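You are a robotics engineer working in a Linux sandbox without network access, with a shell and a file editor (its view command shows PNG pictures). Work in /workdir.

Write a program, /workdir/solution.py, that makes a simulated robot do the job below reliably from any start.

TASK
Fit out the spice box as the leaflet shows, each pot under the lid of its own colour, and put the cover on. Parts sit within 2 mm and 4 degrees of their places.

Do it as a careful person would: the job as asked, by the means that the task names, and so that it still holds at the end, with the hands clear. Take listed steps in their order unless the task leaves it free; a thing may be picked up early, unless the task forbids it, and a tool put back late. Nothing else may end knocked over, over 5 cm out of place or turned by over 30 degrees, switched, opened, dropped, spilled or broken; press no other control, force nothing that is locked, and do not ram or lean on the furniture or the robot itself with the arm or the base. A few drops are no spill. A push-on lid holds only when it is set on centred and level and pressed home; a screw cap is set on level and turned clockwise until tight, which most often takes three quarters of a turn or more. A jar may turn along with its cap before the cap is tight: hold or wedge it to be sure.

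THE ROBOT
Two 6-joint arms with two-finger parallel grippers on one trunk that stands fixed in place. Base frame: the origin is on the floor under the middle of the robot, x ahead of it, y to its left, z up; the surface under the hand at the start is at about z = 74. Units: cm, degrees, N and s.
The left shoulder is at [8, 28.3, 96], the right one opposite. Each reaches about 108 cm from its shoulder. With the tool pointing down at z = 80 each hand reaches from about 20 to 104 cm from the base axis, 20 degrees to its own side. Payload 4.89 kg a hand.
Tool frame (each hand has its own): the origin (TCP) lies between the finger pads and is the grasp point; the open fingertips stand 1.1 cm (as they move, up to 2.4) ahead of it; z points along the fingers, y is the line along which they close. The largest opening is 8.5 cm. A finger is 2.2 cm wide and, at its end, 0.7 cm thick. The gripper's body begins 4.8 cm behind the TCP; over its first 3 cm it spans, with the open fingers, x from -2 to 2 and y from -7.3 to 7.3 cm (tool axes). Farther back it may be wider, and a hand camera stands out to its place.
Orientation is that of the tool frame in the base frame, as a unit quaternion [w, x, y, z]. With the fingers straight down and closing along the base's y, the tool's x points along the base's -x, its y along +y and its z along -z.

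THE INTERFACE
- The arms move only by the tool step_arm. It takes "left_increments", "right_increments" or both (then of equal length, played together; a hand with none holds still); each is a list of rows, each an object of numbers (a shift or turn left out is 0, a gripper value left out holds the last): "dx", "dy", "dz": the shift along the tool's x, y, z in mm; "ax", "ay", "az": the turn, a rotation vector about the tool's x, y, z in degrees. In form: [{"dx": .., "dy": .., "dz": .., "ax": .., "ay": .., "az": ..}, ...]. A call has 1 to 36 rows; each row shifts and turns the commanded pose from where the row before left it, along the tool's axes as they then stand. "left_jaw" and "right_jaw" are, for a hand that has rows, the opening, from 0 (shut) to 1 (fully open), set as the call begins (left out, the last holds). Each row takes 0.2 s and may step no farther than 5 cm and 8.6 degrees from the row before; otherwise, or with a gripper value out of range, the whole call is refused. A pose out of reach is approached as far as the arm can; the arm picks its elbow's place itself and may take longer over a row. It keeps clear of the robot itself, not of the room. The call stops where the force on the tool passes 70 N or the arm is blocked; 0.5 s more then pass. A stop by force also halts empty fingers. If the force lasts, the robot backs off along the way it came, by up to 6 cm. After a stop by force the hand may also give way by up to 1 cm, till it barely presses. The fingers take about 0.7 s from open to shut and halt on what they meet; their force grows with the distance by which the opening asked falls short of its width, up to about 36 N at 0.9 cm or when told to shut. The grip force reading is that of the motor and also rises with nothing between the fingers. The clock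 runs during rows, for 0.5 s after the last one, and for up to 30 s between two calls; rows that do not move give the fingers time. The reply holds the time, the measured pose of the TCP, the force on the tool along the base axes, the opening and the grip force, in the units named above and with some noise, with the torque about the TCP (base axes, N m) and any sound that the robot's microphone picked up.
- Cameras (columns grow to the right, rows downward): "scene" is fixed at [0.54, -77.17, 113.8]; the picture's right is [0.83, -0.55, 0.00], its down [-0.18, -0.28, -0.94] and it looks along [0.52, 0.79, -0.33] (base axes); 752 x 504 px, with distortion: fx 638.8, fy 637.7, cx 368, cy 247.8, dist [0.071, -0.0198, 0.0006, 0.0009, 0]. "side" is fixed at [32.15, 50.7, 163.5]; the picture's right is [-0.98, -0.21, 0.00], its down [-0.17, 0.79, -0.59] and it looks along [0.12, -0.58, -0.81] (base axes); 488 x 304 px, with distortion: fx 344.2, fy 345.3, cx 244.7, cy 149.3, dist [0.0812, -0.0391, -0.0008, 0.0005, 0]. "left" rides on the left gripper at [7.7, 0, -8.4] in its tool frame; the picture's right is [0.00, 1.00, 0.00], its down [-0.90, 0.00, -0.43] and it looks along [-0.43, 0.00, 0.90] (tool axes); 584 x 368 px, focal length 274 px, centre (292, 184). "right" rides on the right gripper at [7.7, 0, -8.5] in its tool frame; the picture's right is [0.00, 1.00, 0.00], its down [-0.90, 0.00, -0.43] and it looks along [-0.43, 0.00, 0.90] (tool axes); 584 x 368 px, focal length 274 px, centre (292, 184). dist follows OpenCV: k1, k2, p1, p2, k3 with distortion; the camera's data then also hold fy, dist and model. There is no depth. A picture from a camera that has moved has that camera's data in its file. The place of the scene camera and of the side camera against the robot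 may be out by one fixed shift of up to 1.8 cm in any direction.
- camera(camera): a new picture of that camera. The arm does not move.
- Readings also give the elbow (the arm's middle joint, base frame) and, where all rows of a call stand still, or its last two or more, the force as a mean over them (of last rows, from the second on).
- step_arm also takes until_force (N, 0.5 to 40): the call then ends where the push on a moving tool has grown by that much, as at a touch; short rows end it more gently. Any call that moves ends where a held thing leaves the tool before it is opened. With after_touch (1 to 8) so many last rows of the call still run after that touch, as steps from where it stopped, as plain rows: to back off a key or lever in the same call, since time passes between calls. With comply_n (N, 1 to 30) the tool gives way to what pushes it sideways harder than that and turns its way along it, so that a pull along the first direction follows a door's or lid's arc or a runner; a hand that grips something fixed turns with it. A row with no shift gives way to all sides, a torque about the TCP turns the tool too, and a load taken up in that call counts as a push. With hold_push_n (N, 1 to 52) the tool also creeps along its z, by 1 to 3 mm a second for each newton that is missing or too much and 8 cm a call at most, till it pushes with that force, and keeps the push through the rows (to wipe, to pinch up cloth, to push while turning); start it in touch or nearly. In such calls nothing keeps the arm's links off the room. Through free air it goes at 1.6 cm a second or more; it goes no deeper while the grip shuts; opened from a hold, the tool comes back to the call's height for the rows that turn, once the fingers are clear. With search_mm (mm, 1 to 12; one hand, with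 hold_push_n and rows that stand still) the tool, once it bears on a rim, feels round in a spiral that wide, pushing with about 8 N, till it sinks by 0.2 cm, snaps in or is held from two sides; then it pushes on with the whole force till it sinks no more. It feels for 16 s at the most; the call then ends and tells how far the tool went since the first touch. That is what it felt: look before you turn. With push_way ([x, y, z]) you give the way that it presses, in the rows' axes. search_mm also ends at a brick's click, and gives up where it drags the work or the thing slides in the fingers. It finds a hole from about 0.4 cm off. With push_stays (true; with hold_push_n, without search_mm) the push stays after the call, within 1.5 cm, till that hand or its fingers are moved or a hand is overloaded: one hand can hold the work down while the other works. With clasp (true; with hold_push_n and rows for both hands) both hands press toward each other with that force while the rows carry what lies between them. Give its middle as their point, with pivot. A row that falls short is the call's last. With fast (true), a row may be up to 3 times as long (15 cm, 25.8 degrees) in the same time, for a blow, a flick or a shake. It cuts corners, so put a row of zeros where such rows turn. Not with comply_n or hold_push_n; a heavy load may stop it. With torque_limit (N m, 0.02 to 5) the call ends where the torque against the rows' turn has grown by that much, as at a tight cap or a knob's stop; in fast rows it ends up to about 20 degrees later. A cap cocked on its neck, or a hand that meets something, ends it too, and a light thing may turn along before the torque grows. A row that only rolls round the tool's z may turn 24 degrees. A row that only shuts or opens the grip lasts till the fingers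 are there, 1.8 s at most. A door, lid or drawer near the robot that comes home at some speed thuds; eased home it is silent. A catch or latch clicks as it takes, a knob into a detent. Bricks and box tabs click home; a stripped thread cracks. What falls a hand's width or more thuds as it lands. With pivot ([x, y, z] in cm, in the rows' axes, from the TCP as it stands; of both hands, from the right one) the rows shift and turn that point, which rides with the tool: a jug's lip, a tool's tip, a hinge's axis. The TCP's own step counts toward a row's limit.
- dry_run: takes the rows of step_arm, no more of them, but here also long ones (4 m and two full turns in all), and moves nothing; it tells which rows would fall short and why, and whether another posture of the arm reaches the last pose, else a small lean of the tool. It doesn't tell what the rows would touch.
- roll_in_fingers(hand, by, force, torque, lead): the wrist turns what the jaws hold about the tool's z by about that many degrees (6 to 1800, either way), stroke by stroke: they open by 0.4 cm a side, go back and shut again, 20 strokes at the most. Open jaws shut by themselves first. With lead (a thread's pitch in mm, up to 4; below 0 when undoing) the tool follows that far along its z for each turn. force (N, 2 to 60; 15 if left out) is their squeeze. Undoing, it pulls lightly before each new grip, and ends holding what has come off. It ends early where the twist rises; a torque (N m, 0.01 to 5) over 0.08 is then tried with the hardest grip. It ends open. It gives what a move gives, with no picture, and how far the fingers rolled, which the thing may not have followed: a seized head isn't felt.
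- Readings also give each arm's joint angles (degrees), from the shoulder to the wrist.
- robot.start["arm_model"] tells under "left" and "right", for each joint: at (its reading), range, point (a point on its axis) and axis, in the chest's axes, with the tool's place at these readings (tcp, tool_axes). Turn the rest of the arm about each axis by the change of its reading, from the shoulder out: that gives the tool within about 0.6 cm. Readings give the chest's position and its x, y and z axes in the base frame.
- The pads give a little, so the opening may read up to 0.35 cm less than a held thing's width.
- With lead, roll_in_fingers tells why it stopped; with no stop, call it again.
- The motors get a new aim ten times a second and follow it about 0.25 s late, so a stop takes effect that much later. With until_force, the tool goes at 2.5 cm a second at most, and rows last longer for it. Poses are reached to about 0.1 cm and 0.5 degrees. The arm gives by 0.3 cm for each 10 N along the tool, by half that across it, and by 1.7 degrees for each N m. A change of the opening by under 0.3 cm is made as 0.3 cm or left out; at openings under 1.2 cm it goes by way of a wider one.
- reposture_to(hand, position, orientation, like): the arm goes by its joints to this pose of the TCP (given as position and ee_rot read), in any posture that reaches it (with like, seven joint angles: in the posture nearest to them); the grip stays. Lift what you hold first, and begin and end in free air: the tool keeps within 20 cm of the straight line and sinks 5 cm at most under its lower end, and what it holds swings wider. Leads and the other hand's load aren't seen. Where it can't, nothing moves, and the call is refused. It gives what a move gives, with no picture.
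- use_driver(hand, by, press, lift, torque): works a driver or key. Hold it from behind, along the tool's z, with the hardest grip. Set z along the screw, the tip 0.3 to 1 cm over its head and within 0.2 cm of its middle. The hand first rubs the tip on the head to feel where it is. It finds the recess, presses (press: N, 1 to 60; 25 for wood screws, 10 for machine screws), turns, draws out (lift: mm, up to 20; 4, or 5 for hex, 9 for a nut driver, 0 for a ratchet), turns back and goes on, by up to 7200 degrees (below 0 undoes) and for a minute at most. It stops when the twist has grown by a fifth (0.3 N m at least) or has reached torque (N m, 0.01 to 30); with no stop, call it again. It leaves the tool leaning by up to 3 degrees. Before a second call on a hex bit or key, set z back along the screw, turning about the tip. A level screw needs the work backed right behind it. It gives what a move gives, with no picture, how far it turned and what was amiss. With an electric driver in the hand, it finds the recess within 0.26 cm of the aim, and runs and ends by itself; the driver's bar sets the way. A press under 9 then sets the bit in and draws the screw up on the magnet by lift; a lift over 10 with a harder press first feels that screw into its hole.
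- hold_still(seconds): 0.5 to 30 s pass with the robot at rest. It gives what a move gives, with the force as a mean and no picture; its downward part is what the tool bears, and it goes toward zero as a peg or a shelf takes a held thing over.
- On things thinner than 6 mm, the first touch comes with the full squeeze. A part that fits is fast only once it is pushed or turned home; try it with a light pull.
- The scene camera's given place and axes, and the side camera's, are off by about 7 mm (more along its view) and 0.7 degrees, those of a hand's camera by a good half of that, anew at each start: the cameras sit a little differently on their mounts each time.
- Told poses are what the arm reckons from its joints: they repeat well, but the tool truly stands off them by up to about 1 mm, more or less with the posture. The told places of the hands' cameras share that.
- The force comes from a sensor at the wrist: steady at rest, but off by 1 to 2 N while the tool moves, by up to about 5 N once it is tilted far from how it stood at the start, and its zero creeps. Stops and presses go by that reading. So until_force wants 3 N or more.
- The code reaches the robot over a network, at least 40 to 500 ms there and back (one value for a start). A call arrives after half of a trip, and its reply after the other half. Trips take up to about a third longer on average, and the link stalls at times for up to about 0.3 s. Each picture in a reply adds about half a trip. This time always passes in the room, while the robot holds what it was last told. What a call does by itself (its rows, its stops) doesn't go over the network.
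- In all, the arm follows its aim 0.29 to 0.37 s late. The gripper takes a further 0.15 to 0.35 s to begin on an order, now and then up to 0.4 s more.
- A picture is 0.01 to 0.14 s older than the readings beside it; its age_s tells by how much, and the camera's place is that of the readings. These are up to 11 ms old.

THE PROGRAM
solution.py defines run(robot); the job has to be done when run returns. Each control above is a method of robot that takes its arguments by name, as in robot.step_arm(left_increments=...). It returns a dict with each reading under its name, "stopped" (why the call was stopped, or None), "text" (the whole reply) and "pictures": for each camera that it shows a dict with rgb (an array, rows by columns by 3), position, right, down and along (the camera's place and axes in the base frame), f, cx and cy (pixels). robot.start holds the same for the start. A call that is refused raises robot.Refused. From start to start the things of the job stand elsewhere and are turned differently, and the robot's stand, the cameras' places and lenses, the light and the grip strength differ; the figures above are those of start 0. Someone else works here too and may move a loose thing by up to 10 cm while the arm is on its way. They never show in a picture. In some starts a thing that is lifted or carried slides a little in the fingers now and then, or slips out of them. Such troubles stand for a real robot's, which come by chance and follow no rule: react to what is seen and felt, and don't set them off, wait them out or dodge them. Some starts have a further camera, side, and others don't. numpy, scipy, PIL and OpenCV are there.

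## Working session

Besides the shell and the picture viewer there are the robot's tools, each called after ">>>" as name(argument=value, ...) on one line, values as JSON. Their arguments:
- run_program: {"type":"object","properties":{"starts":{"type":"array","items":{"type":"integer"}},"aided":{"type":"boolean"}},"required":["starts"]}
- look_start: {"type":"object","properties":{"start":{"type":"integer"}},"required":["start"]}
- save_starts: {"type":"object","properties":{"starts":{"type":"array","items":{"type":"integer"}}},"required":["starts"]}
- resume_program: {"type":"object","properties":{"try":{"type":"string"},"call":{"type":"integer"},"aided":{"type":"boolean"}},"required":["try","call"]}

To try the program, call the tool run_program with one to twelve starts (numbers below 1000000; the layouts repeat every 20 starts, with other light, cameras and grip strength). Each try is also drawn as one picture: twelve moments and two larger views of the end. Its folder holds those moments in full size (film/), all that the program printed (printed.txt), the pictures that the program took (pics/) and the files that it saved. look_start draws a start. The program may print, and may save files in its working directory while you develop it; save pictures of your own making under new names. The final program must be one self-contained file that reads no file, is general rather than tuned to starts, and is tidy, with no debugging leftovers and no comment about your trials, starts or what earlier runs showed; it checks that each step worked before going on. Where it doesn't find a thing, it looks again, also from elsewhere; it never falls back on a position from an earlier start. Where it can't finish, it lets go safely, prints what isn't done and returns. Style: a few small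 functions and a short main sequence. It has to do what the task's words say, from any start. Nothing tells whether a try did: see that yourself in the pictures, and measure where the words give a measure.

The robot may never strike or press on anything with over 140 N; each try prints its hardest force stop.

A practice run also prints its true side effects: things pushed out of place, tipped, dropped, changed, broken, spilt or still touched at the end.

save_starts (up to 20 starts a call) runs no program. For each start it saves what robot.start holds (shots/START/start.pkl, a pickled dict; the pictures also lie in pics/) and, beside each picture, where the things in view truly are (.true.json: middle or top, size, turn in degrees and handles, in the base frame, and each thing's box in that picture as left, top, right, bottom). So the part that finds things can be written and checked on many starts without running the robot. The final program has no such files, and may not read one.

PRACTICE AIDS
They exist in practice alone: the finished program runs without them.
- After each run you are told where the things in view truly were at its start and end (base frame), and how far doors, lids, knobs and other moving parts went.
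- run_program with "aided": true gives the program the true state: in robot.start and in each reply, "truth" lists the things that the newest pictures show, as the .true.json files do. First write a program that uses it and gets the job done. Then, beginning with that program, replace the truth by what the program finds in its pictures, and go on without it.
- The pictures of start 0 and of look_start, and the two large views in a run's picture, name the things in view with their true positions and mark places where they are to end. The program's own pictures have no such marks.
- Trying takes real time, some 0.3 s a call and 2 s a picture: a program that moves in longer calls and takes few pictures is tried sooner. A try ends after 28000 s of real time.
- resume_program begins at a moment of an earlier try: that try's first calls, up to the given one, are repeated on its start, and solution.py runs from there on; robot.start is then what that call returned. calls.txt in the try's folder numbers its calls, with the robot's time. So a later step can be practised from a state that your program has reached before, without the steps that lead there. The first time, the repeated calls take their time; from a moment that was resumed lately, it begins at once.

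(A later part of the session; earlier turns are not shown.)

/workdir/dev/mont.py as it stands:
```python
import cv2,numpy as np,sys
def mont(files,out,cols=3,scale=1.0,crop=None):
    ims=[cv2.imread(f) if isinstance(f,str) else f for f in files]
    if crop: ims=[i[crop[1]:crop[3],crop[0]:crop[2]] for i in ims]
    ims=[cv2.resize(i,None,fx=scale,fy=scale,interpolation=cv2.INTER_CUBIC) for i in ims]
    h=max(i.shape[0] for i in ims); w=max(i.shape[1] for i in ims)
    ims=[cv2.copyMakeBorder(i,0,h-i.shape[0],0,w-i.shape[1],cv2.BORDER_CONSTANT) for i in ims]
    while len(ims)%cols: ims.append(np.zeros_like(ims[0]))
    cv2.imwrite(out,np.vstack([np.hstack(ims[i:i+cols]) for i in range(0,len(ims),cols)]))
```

View /workdir/pics/a.png

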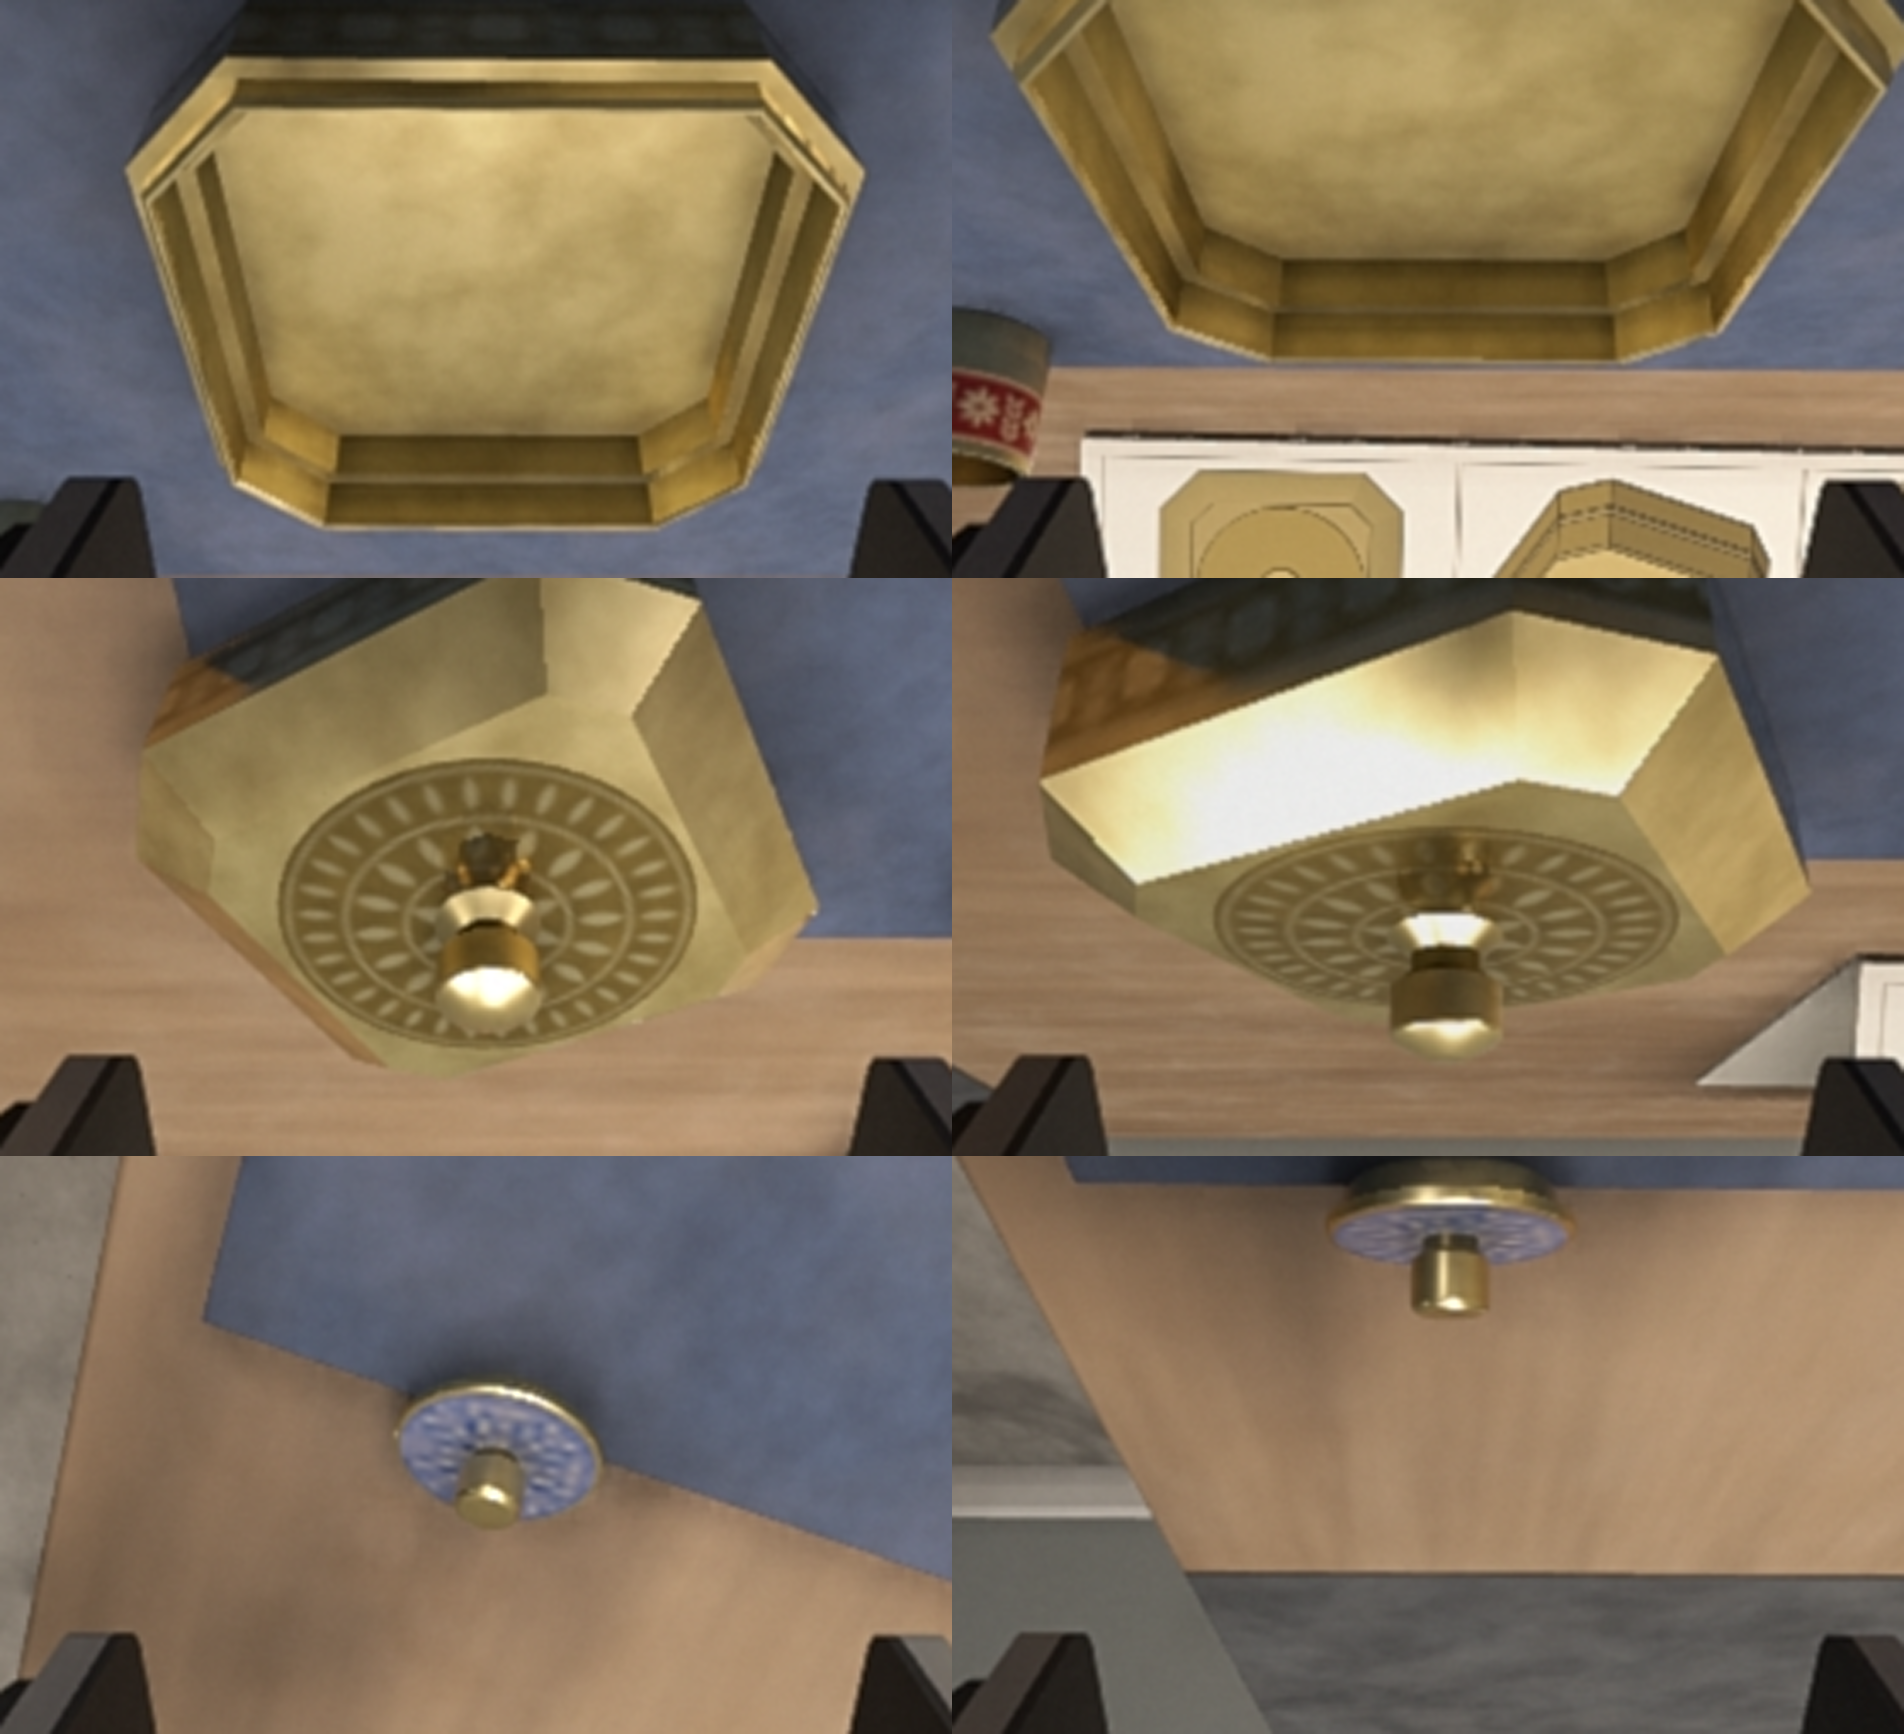

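View /workdir/pics/b.png

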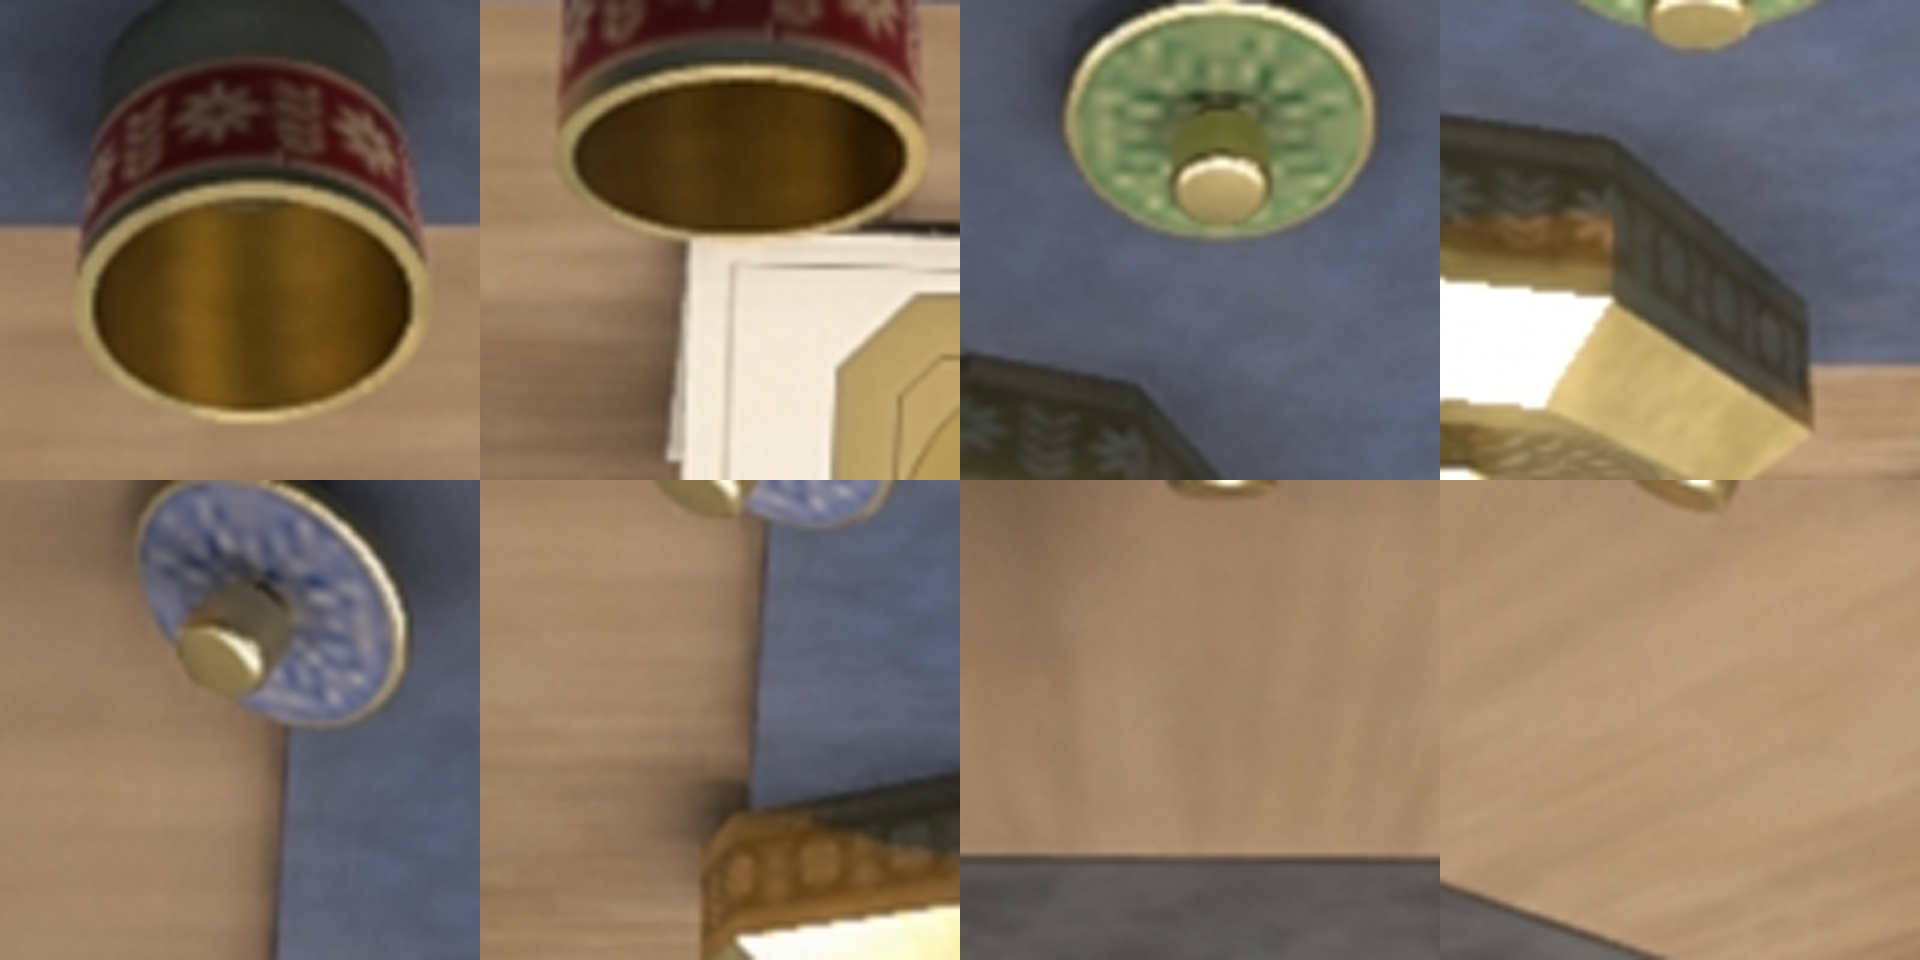

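```bash
cd /workdir/dev && cat > geo.py <<'E'
import numpy as np, cv2, pickle
from scipy.spatial.transform import Rotation as Rot
from scipy.optimize import least_squares
from scipy.ndimage import map_coordinates
def pose(R,p):
    T=np.eye(4);T[:3,:3]=R;T[:3,3]=p;return T
def vec(v): return pose(Rot.from_rotvec(v[3:],degrees=True).as_matrix(),v[:3])
def load(run):
    out=[]
    for tag,h,r,T,w in pickle.load(open(f'../runs/{run}/log.pkl','rb')):
        p=r['pictures'][h]
        R=Rot.from_matrix(np.c_[p['right'],p['down'],p['along']]).as_matrix()
        out.append(dict(tag=tag,h=h,rgb=p['rgb'],img=cv2.GaussianBlur(p['rgb'].astype(np.float32),(0,0),.6),C=pose(R,p['position']),f=p['f'],c=np.array([p['cx'],p['cy']]),tcp=T,truth=r.get('truth'),w=w))
    return out
def proj(v,C,P):
    q=(P-C[:3,3])@C[:3,:3]; return q[:,:2]/q[:,2:]*v['f']+v['c']-PIX
PIX=0.5
def circle(r,z,c=(0,0),n=48):
    a=np.arange(n)*2*np.pi/n; o=np.c_[np.cos(a),np.sin(a),0*a]
    return o*r+[*c,z],o
def octa(a,d,z,n=(9,3)):
    c=d*2**.5-a; P=[];N=[]
    for k in range(8):
        t=k*np.pi/4; o=np.array([np.cos(t),np.sin(t),0]); s=np.array([-o[1],o[0],0])
        L=c if k%2==0 else (a-c)/2**.5; m=n[k%2]
        for u in (np.arange(m)+.5)/m*1.8-.9: P.append(o*(d if k%2 else a)+s*u*L+[0,0,z]);N.append(o)
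    return np.array(P),np.array(N)
def fit(views,model,P,free,rounds=(6,4,3,2,2,1.5),prior={},show=None,scale=3,crop=None,thr=6):
    """model(P)->T, list of (pts,outward,vis,pol); vis(cosang between outward and to-camera, cos up)"""
    def cam(v,P): return v['C']@vec(np.array([P.get(v['h'][0]+k,0) for k in 'xyzabc']))
    def world(P):
        T,loops=model(P)
        return T,loops,np.vstack([l[0] for l in loops])@T[:3,:3].T+T[:3,3]
    for rad in rounds:
        T,loops,W=world(P); N=np.vstack([l[1] for l in loops])@T[:3,:3].T; tan=np.cross(T[:3,2],N)
        pol=np.concatenate([np.full(len(l[0]),l[3]) for l in loops]); lid=np.concatenate([np.full(len(l[0]),i) for i,l in enumerate(loops)])
        M=[]
        for v in views:
            C=cam(v,P); e=C[:3,3]-W; s=(e*N).sum(1)/np.abs(e@T[:3,2])
            lo=np.concatenate([np.full(len(l[0]),l[2][0]) for l in loops]);hi=np.concatenate([np.full(len(l[0]),l[2][1]) for l in loops])
            u=proj(v,C,W); t=proj(v,C,W+.01*tan)-u; n=np.c_[t[:,1],-t[:,0]]; n/=np.linalg.norm(n,axis=1)[:,None]
            n*=np.sign(((proj(v,C,W+.01*N)-u)*n).sum(1))[:,None]
            ok=(s>lo)&(s<hi)&(u>3).all(1)&(u<[580,364]).all(1)&~((u[:,1]>228)&(abs(u[:,0]-292)>90))
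            k=np.arange(-rad-.5,rad+.51,.25); S=(u[:,None]+k[:,None]*n[:,None]).astype(np.float32)
            pr=np.stack([map_coordinates(v['img'][...,c],[S[...,1],S[...,0]],order=3 if 0 else 1) for c in range(3)],-1)
            g=pr[:,4:]-pr[:,:-4]; kk=k[2:-2]
            G=np.where(pol[:,None]==0,np.sqrt((g**2).mean(2)),-pol[:,None]*g.mean(2))
            i=(G*np.exp(-.5*(kk/rad)**2)).argmax(1); ar=np.arange(len(i)); pk=G[ar,i]
            w=np.clip(G-.6*pk[:,None],0,None)*(abs(kk-kk[i][:,None])<1.3); off=(w*kk).sum(1)/(w.sum(1)+1e-9)
            ok&=(pk>thr)&(abs(off)<rad-.3)
            M.append((ok,u+off[:,None]*n,n))
        def res(x,each=False):
            Q={**P,**dict(zip(free,x))}; W=world(Q)[2]
            r=[((proj(v,cam(v,Q),W)-m)*n).sum(1)[ok] for v,(ok,m,n) in zip(views,M)]
            return r if each else np.concatenate(r+[[(Q[k]-a)/b for k,(a,b) in prior.items()]])
        x=least_squares(res,[P.get(k,0.) for k in free],loss='cauchy',f_scale=max(.4,rad/5),x_scale='jac').x if free else []
        P={**P,**dict(zip(free,x))}
    r=res(x,True); print('med',[round(float(np.median(abs(a))),2) for a in r if len(a)])
    ids=np.concatenate([lid[m[0]] for m in M]); rr=np.concatenate(r)
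    print('loops',[(int((ids==i).sum()),round(float(np.median(abs(rr[ids==i]))),2)) for i in np.unique(ids)])
    print({k:round(float(P[k]),3) for k in free})
    if show:
        from mont import mont
        ims=[]
        for v,(ok,m,n) in zip(views,M):
            u=proj(v,cam(v,P),world(P)[2]); c=u.mean(0).astype(int); hw=crop
            A=np.array([[scale,0,-(c[0]-hw[0])*scale],[0,scale,-(c[1]-hw[1])*scale]],float)
            im=cv2.warpAffine(v['rgb'][...,::-1],A,(2*hw[0]*scale,2*hw[1]*scale),flags=cv2.INTER_CUBIC)
            for q in u[ok]: cv2.circle(im,tuple((A@[*q,1]*8).astype(int)),9,(0,0,255),-1,cv2.LINE_AA,3)
            ims.append(im)
        mont(ims[:show[1]],show[0],show[2])
    return P
def TP(P,k=''): return vec(np.array([P.get(k+a,0) for a in ('X','Y','Z','A','B','C')]))
ALL=(-9,9)
E
cat > m1.py <<'E'
from geo import *
V=load('004_start1')
def plate(P):
    L=[(*octa(P['a'],P['d'],.3),(-9,9),1)]
    for sx in(-1,1):
        for sy in (-1,1): L.append((*circle(P['r'],.3,(sx*P['s'],sy*P['s']),32),(-9,9),-1))
    return TP(P),L
cal=['l'+k for k in 'xyzabc']
vs=V[38:49]
P=dict(X=68.6,Y=31.3,Z=74.9,C=142.,a=5.95,d=7.15,r=2.28,s=2.8)
P=fit(vs,plate,P,['X','Y','C']+cal,rounds=(10,8,6),prior={k:(0,.1) for k in cal[:0]}) if 0 else P
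P=fit(vs,plate,P,['X','Y','Z','C','a','d','r','s']+cal,rounds=(10,8,6,4,3,2,2),show=('../pics/a.png',8,4),scale=2,crop=(110,100))
for v in vs[:3]: print((np.linalg.inv(v['tcp'])@v['C']).round(4)[:3])
E
python3 m1.py
```

```text
med [0.15, 0.16, 0.14, 0.16, 0.14, 0.12, 0.14, 0.13, 0.12, 0.16, 0.18]
loops [(520, 0.15), (342, 0.13), (351, 0.15), (352, 0.12), (352, 0.16)]
{'X': 68.613, 'Y': 31.168, 'Z': 74.843, 'C': 142.364, 'a': 5.943, 'd': 7.14, 'r': 2.232, 's': 3.092, 'lx': 0.13, 'ly': -0.063, 'lz': -0.042, 'la': -0.209, 'lb': 0.112, 'lc': -0.082}
[[ 4.0000e-04 -9.0270e-01 -4.3040e-01  7.6324e+00]
 [ 1.0000e+00 -3.0000e-04  1.6000e-03 -5.8900e-02]
 [-1.5000e-03 -4.3040e-01  9.0270e-01 -8.4596e+00]]
[[-6.0000e-04 -9.0320e-01 -4.2920e-01  7.6101e+00]
 [ 1.0000e+00 -1.0000e-04 -1.2000e-03 -3.4800e-02]
 [ 1.0000e-03 -4.2920e-01  9.0320e-01 -8.4200e+00]]
[[ 7.0000e-04 -9.0320e-01 -4.2930e-01  7.6258e+00]
 [ 1.0000e+00  8.0000e-04 -0.0000e+00 -5.7800e-02]
 [ 3.0000e-04 -4.2930e-01  9.0320e-01 -8.4224e+00]]
```

View /workdir/pics/a.png

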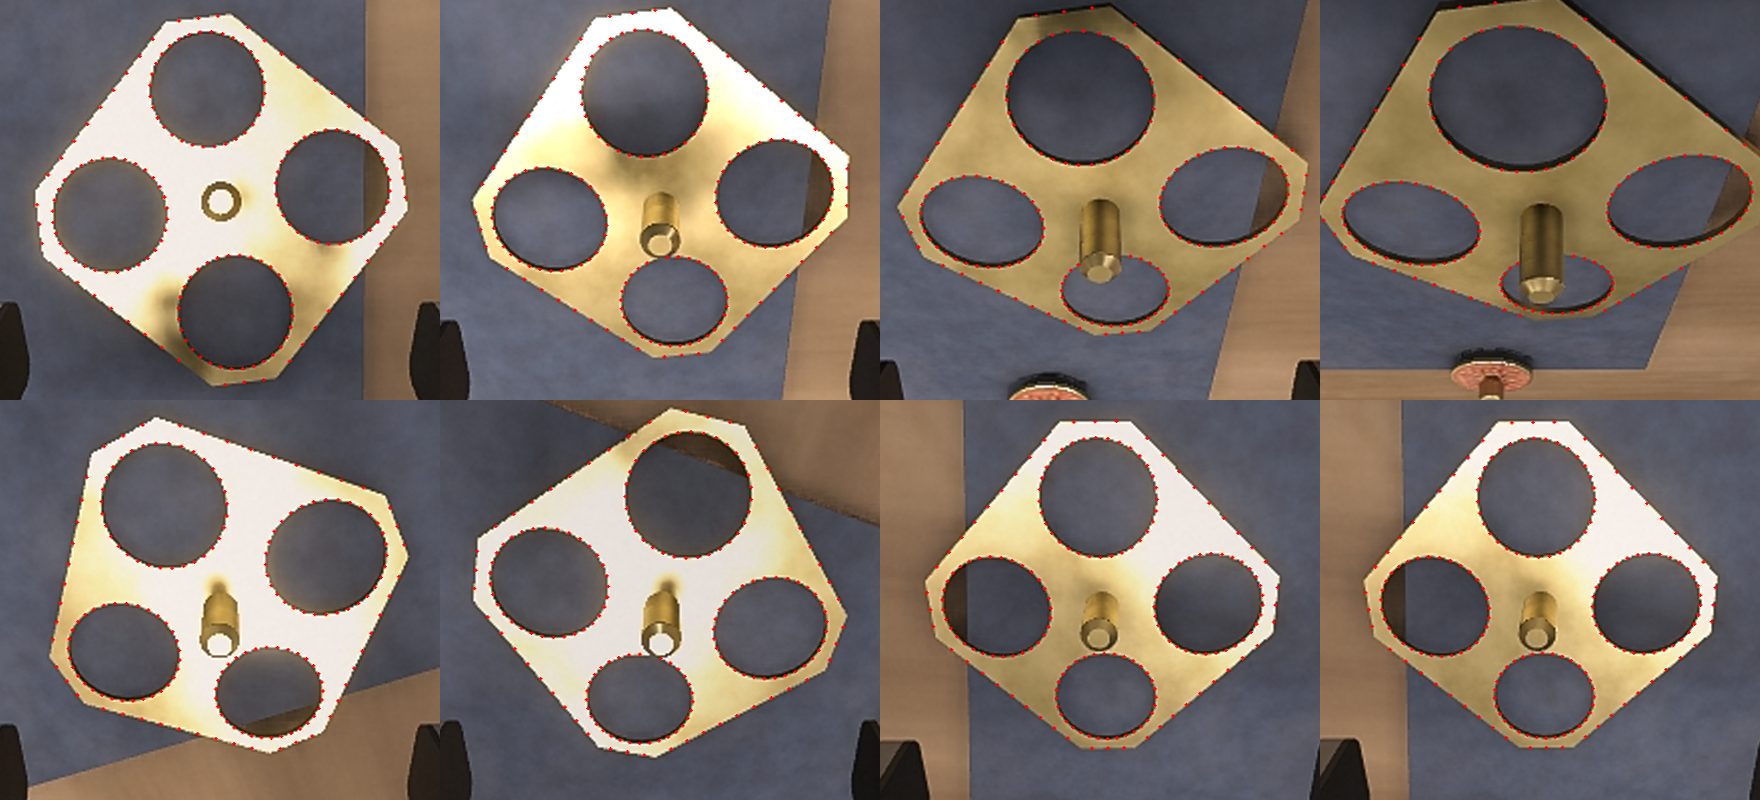

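```bash
cd /workdir/dev && cat > m2.py <<'E'
from geo import *
V=load('004_start1')
cal=['r'+k for k in 'xyzabc']
def base0(P):
    return TP(P),[(*octa(P['a'],P['d'],P['z']),(-.15,9),1),(*octa(P['af'],P['df'],P['zf']),(-9,-.15),1),(*octa(P['al'],P['dl'],3.0),(-9,-.6),1)]
P=dict(X=68.5,Y=0,Z=74.9,C=0.,a=6.6,d=7.85,z=2.4,af=5.6,df=6.8,zf=.3,al=6.15,dl=7.4)
vs=V[0:11]
P=fit(vs,base0,P,['X','Y','C']+cal,rounds=(6,5,4),prior={k:(0,.1) for k in cal})
P=fit(vs,base0,P,['X','Y','Z','C','a','d','z','af','df','zf','al','dl']+cal,rounds=(5,4,3,2,2,2),show=('../pics/a.png',6,3),scale=3,crop=(110,100))
pickle.dump(P,open('P.pkl','wb'))
E
python3 m2.py
```

```text
med [0.69, 0.4, 0.5, 0.59, 0.26, 0.28, 0.41, 0.17, 0.21, 0.43, 0.31]
loops [(162, 0.38), (338, 0.3), (125, 0.4)]
{'X': 68.592, 'Y': -0.039, 'C': 0.21, 'rx': -0.238, 'ry': 0.077, 'rz': 0.947, 'ra': 0.078, 'rb': 0.128, 'rc': -0.439}
med [0.19, 0.12, 0.28, 0.19, 0.13, 0.17, 0.22, 0.15, 0.12, 0.15, 0.13]
loops [(165, 0.17), (322, 0.16), (120, 0.19)]
{'X': 68.592, 'Y': -0.034, 'Z': 75.103, 'C': 0.091, 'a': 6.659, 'd': 7.852, 'z': 2.297, 'af': 5.628, 'df': 6.833, 'zf': 0.336, 'al': 6.188, 'dl': 7.377, 'rx': -0.3, 'ry': 0.291, 'rz': 0.586, 'ra': 0.374, 'rb': 0.266, 'rc': -0.288}
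```

View /workdir/pics/a.png

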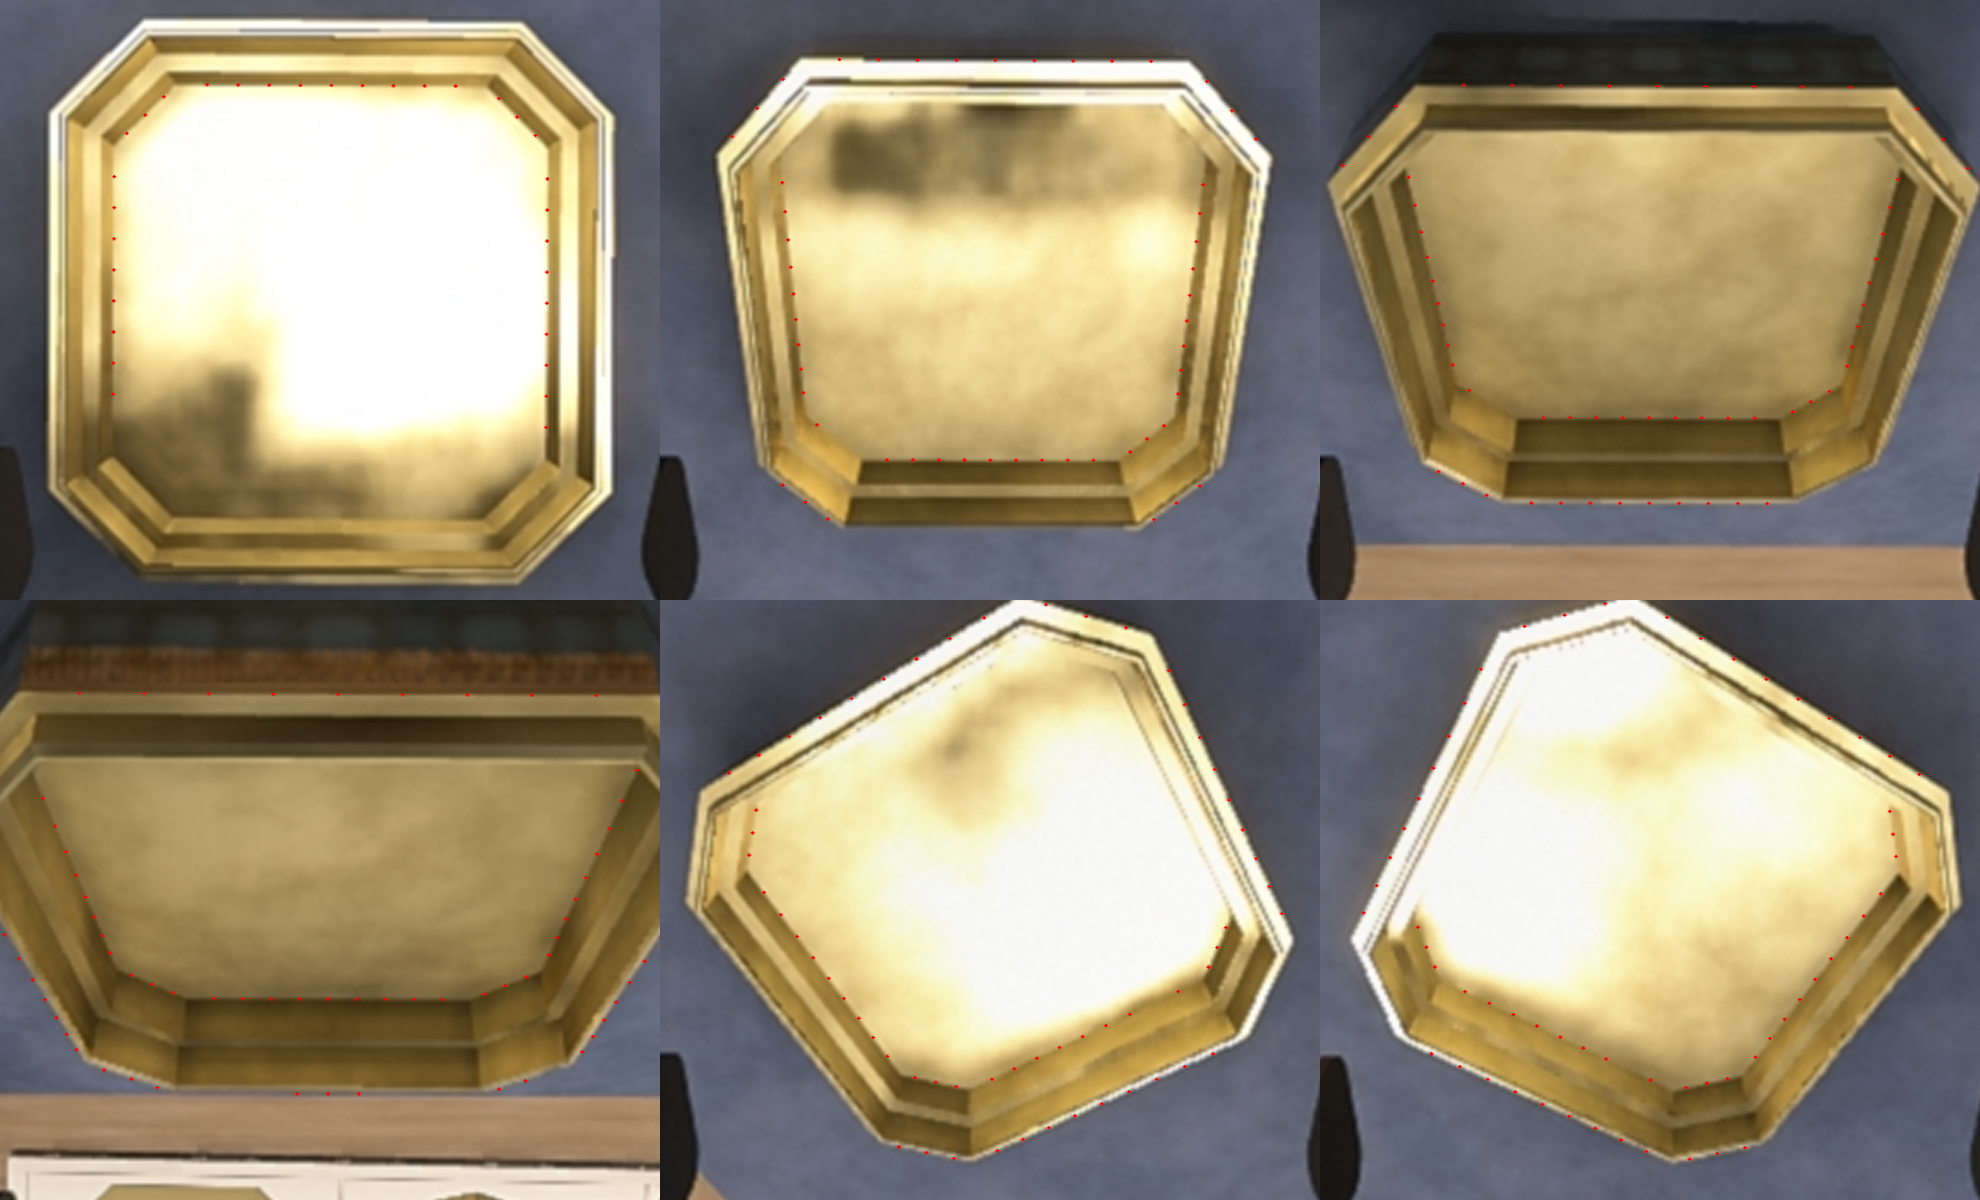

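```bash
cd /workdir/dev && cat > m2.py <<'E'
from geo import *
from mont import mont
V=load('004_start1')
cal=['r'+k for k in 'xyzabc']
def rect(P):
    p=[];n=[]
    for u in np.linspace(-36,36,60): p+=[[P['bx']-16,P['by']+u,0],[P['bx']+16,P['by']+u,0]];n+=[[-1,0,0],[1,0,0]]
    for u in np.linspace(-15,15,30): p+=[[P['bx']+u,P['by']-37,0],[P['bx']+u,P['by']+37,0]];n+=[[0,-1,0],[0,1,0]]
    return np.array(p),np.array(n,float)
def base0(P):
    return TP(P),[(*octa(P['a'],P['d'],P['z']),(-.5,9),1),(*octa(P['af'],P['df'],P['zf']),(-9,-.15),1),(*octa(P['al'],P['dl'],P['zl']),(-9,-.9),1),(*rect(P),(-9,0),0),(*octa(P['a'],P['d'],0),(.4,9),-1)]
P=pickle.load(open('P.pkl','rb')); P.update(bx=-2,by=0,Z=74.9,zl=3,z=2.4,zf=.5,rz=.4)
vs=V[0:11]
P=fit(vs,base0,P,['X','Y','Z','C','a','d','z','af','df','zf','al','dl','zl','bx','by']+cal,rounds=(5,4,3,2,2,2),show=('../pics/a.png',6,3),scale=3,crop=(110,100))
pickle.dump(P,open('P2.pkl','wb'))
def acc(vs,T,loop,rs,zs,P,sel=(-9,9)):
    out=np.zeros((len(zs),len(rs))); 
    for v in vs:
        C=v['C']@vec(np.array([P.get(v['h'][0]+k,0) for k in 'xyzabc']))
        im=np.log(v['img']+20); G=np.sqrt((cv2.Sobel(im,-1,1,0,ksize=1)**2+cv2.Sobel(im,-1,0,1,ksize=1)**2).mean(2)); G=np.minimum(G,.35)
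        for j,r in enumerate(rs):
            p,n=loop(r); W=(p[None]+zs[:,None,None]*[0,0,1])@T[:3,:3].T+T[:3,3]
            e=C[:3,3]-W[0]; s=(e*(n@T[:3,:3].T)).sum(1)/abs(e[:,2]); k=(s>sel[0])&(s<sel[1])
            u=proj(v,C,W.reshape(-1,3)); out[:,j]+=(map_coordinates(G,[u[:,1],u[:,0]],order=1).reshape(len(zs),-1)[:,k]).sum(1)
    out=(out-out.min())/(out.max()-out.min())
    im=cv2.resize(cv2.applyColorMap((out[::-1]*255).astype(np.uint8),cv2.COLORMAP_TURBO),None,fx=4,fy=4)
    for j,r in enumerate(rs):
        if abs(r*2-round(r*2))<.01: cv2.line(im,(j*4+2,0),(j*4+2,2000),(255,255,255)); cv2.putText(im,f'{r:.1f}',(j*4+3,12),0,.4,(255,255,255))
    for j,r in enumerate(zs[::-1]):
        if abs(r*2-round(r*2))<.01: cv2.line(im,(0,j*4+2),(2000,j*4+2),(255,255,255)); cv2.putText(im,f'{r:.1f}',(0,j*4),0,.4,(255,255,255))
    return im
ims=[acc(vs,TP(P),lambda r:octa(r,r+1.2,0),np.arange(5,7.1,.02),np.arange(-.2,3.5,.02),P,s) for s in ((-9,9),(-9,-.2),(-.2,9))]
mont(ims,'../pics/b.png',3)
E
python3 m2.py
```

```text
med [0.21, 0.17, 0.19, 0.17, 0.1, 0.17, 0.18, 0.27, 0.12, 0.15, 0.12]
loops [(315, 0.16), (322, 0.17), (32, 0.17), (366, 0.15), (4, 1.58)]
{'X': 68.592, 'Y': -0.036, 'Z': 75.026, 'C': -0.049, 'a': 6.641, 'd': 7.834, 'z': 2.355, 'af': 5.611, 'df': 6.812, 'zf': 0.431, 'al': 6.273, 'dl': 7.408, 'zl': 3.027, 'bx': -2.013, 'by': 0.453, 'rx': -0.302, 'ry': 0.247, 'rz': 0.639, 'ra': 0.265, 'rb': 0.274, 'rc': -0.18}
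```

View /workdir/pics/b.png

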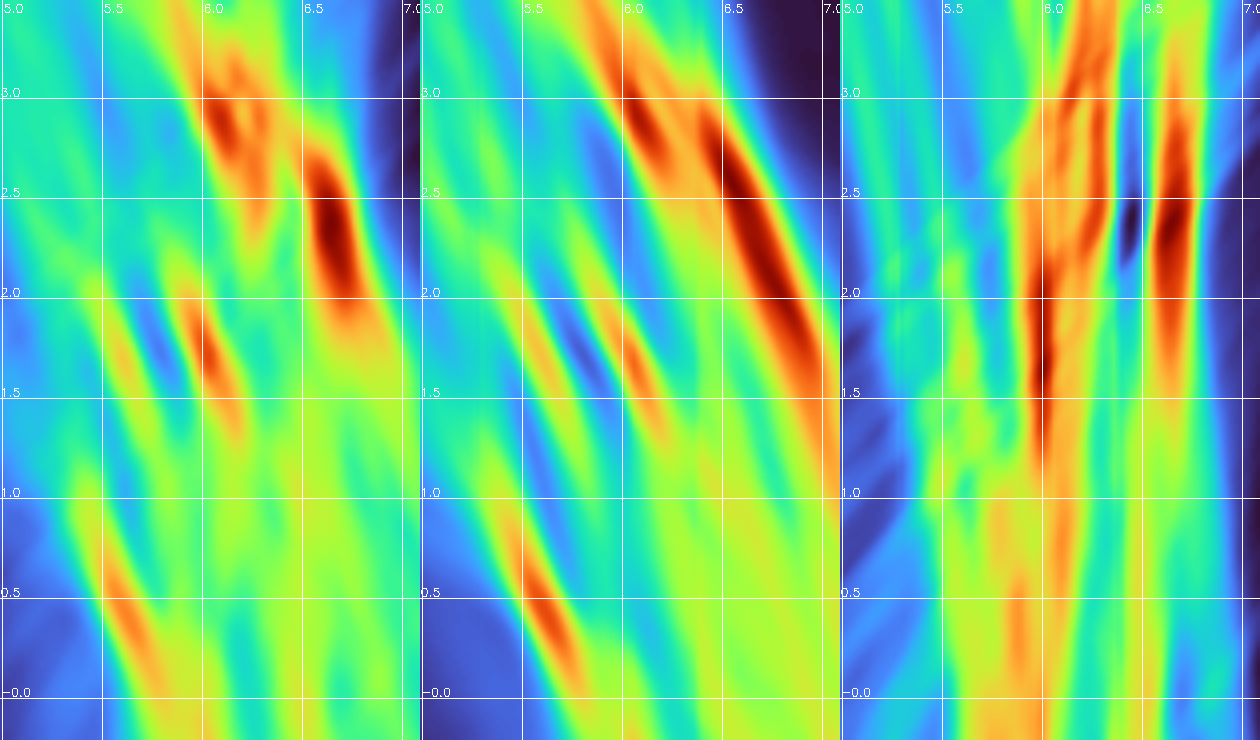

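```bash
cd /workdir/dev && python3 - <<'E'
s=open('m2.py').read()
open('geo.py','a').write(s[s.index('def acc('):s.index('ims=[acc')].replace('fx=4,fy=4','fx=4,fy=4'))
E
cat > m3.py <<'E'
from geo import *
from mont import mont
V=load('004_start1'); P0=pickle.load(open('P2.pkl','rb')); K={k:P0[k] for k in P0 if k[0]=='r'}
def pot(P): return TP(P),[(*circle(P['ro'],4.2),ALL,1),(*circle(P['ri'],4.2),ALL,-1)]
P=fit(V[17:23],pot,dict(K,X=79.8,Y=-14.2,Z=75,ro=2.2,ri=2.0),['X','Y','Z'],rounds=(6,4,3))
P=fit(V[17:23],pot,P,['X','Y','Z','A','B','ro','ri'],rounds=(3,2,2))
i1=acc(V[17:23],TP(P),lambda r:circle(r,0),np.arange(1.5,2.7,.02),np.arange(-.2,4.5,.02),P,(0.1,9))
def lid(P): return TP(P),[(*circle(P['ro'],P['z']),ALL,1),(*circle(P['rk'],P['zk']),(-9,9),1)]
P=fit(V[23:29],lid,dict(K,X=63.3,Y=-25.2,Z=75,ro=2.2,z=.9,rk=.6,zk=2.2),['X','Y','Z'],rounds=(6,4,3))
P['Z']=75.02
P=fit(V[23:29],lid,P,['X','Y','A','B','ro','z','rk','zk'],rounds=(3,2,2),show=('../pics/a.png',6,6),scale=4,crop=(40,40))
i2=acc(V[23:29],TP(P),lambda r:circle(r,0),np.arange(.3,2.7,.02),np.arange(-.2,2.5,.02),P,(-9,9))
i3=acc(V[23:29],TP(P),lambda r:circle(r,0),np.arange(.3,2.7,.02),np.arange(-.2,2.5,.02),P,(0.2,9))
mont([i1,i2,i3],'../pics/b.png',3)
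def cov(P): return TP(P),[(*octa(P['a'],P['d'],P['z']),(-.6,9),0),(*octa(P['a2'],P['d2'],P['z2']),ALL,0),(*circle(P['rm'],P['z2']),ALL,-1),(*circle(P['rk'],P['zk'],n=24),ALL,0)]
P=fit(V[11:17],cov,dict(K,X=77.15,Y=-30.3,Z=75.02,C=28.,a=6.63,d=7.83,z=3,a2=4.7,d2=5.6,z2=4.5,rm=4.3,rk=1.,zk=6.7),['X','Y','C','z','a2','d2','z2','rm','zk','rk'],rounds=(10,8,6,4,3))
P=fit(V[11:17],cov,P,['X','Y','C','A','B','a','d','z','a2','d2','z2','rm','zk','rk'],rounds=(3,2,2),show=('../pics/c.png',6,3),scale=3,crop=(110,100))
mont([cv2.imread('../pics/a.png'),cv2.imread('../pics/b.png')],'../pics/b.png',1)
E
python3 m3.py
```

```text
med [0.53, 0.23, 0.3, 0.36, 0.34, 0.28]
loops [(251, 0.38), (274, 0.28)]
{'X': 79.912, 'Y': -14.246, 'Z': 75.035}
med [0.36, 0.3, 0.2, 0.14, 0.21, 0.19]
loops [(251, 0.22), (272, 0.22)]
{'X': 79.918, 'Y': -14.253, 'Z': 75.038, 'A': -0.088, 'B': -0.116, 'ro': 2.224, 'ri': 1.981}
med [0.19, 0.28, 0.26, 0.48, 0.26, 0.33]
loops [(283, 0.21), (281, 0.45)]
{'X': 63.418, 'Y': -25.235, 'Z': 74.937}
med [0.13, 0.13, 0.17, 0.55, 0.17, 0.23]
loops [(285, 0.15), (277, 0.26)]
{'X': 63.426, 'Y': -25.238, 'A': -0.026, 'B': -0.549, 'ro': 2.197, 'z': 0.841, 'rk': 0.575, 'zk': 2.107}
med [0.27, 0.11, 0.17, 0.35, 0.21, 0.17]
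loops [(167, 0.17), (260, 0.23), (253, 0.15), (133, 0.37)]
{'X': 77.211, 'Y': -30.342, 'C': 28.201, 'z': 3.176, 'a2': 4.829, 'd2': 6.029, 'z2': 4.553, 'rm': 4.592, 'zk': 6.634, 'rk': 1.072}
med [0.22, 0.1, 0.17, 0.3, 0.22, 0.13]
loops [(168, 0.11), (259, 0.2), (255, 0.16), (132, 0.34)]
{'X': 77.208, 'Y': -30.333, 'C': 28.202, 'A': 0.099, 'B': -0.065, 'a': 6.615, 'd': 7.817, 'z': 3.18, 'a2': 4.828, 'd2': 6.027, 'z2': 4.558, 'rm': 4.591, 'zk': 6.638, 'rk': 1.075}
```

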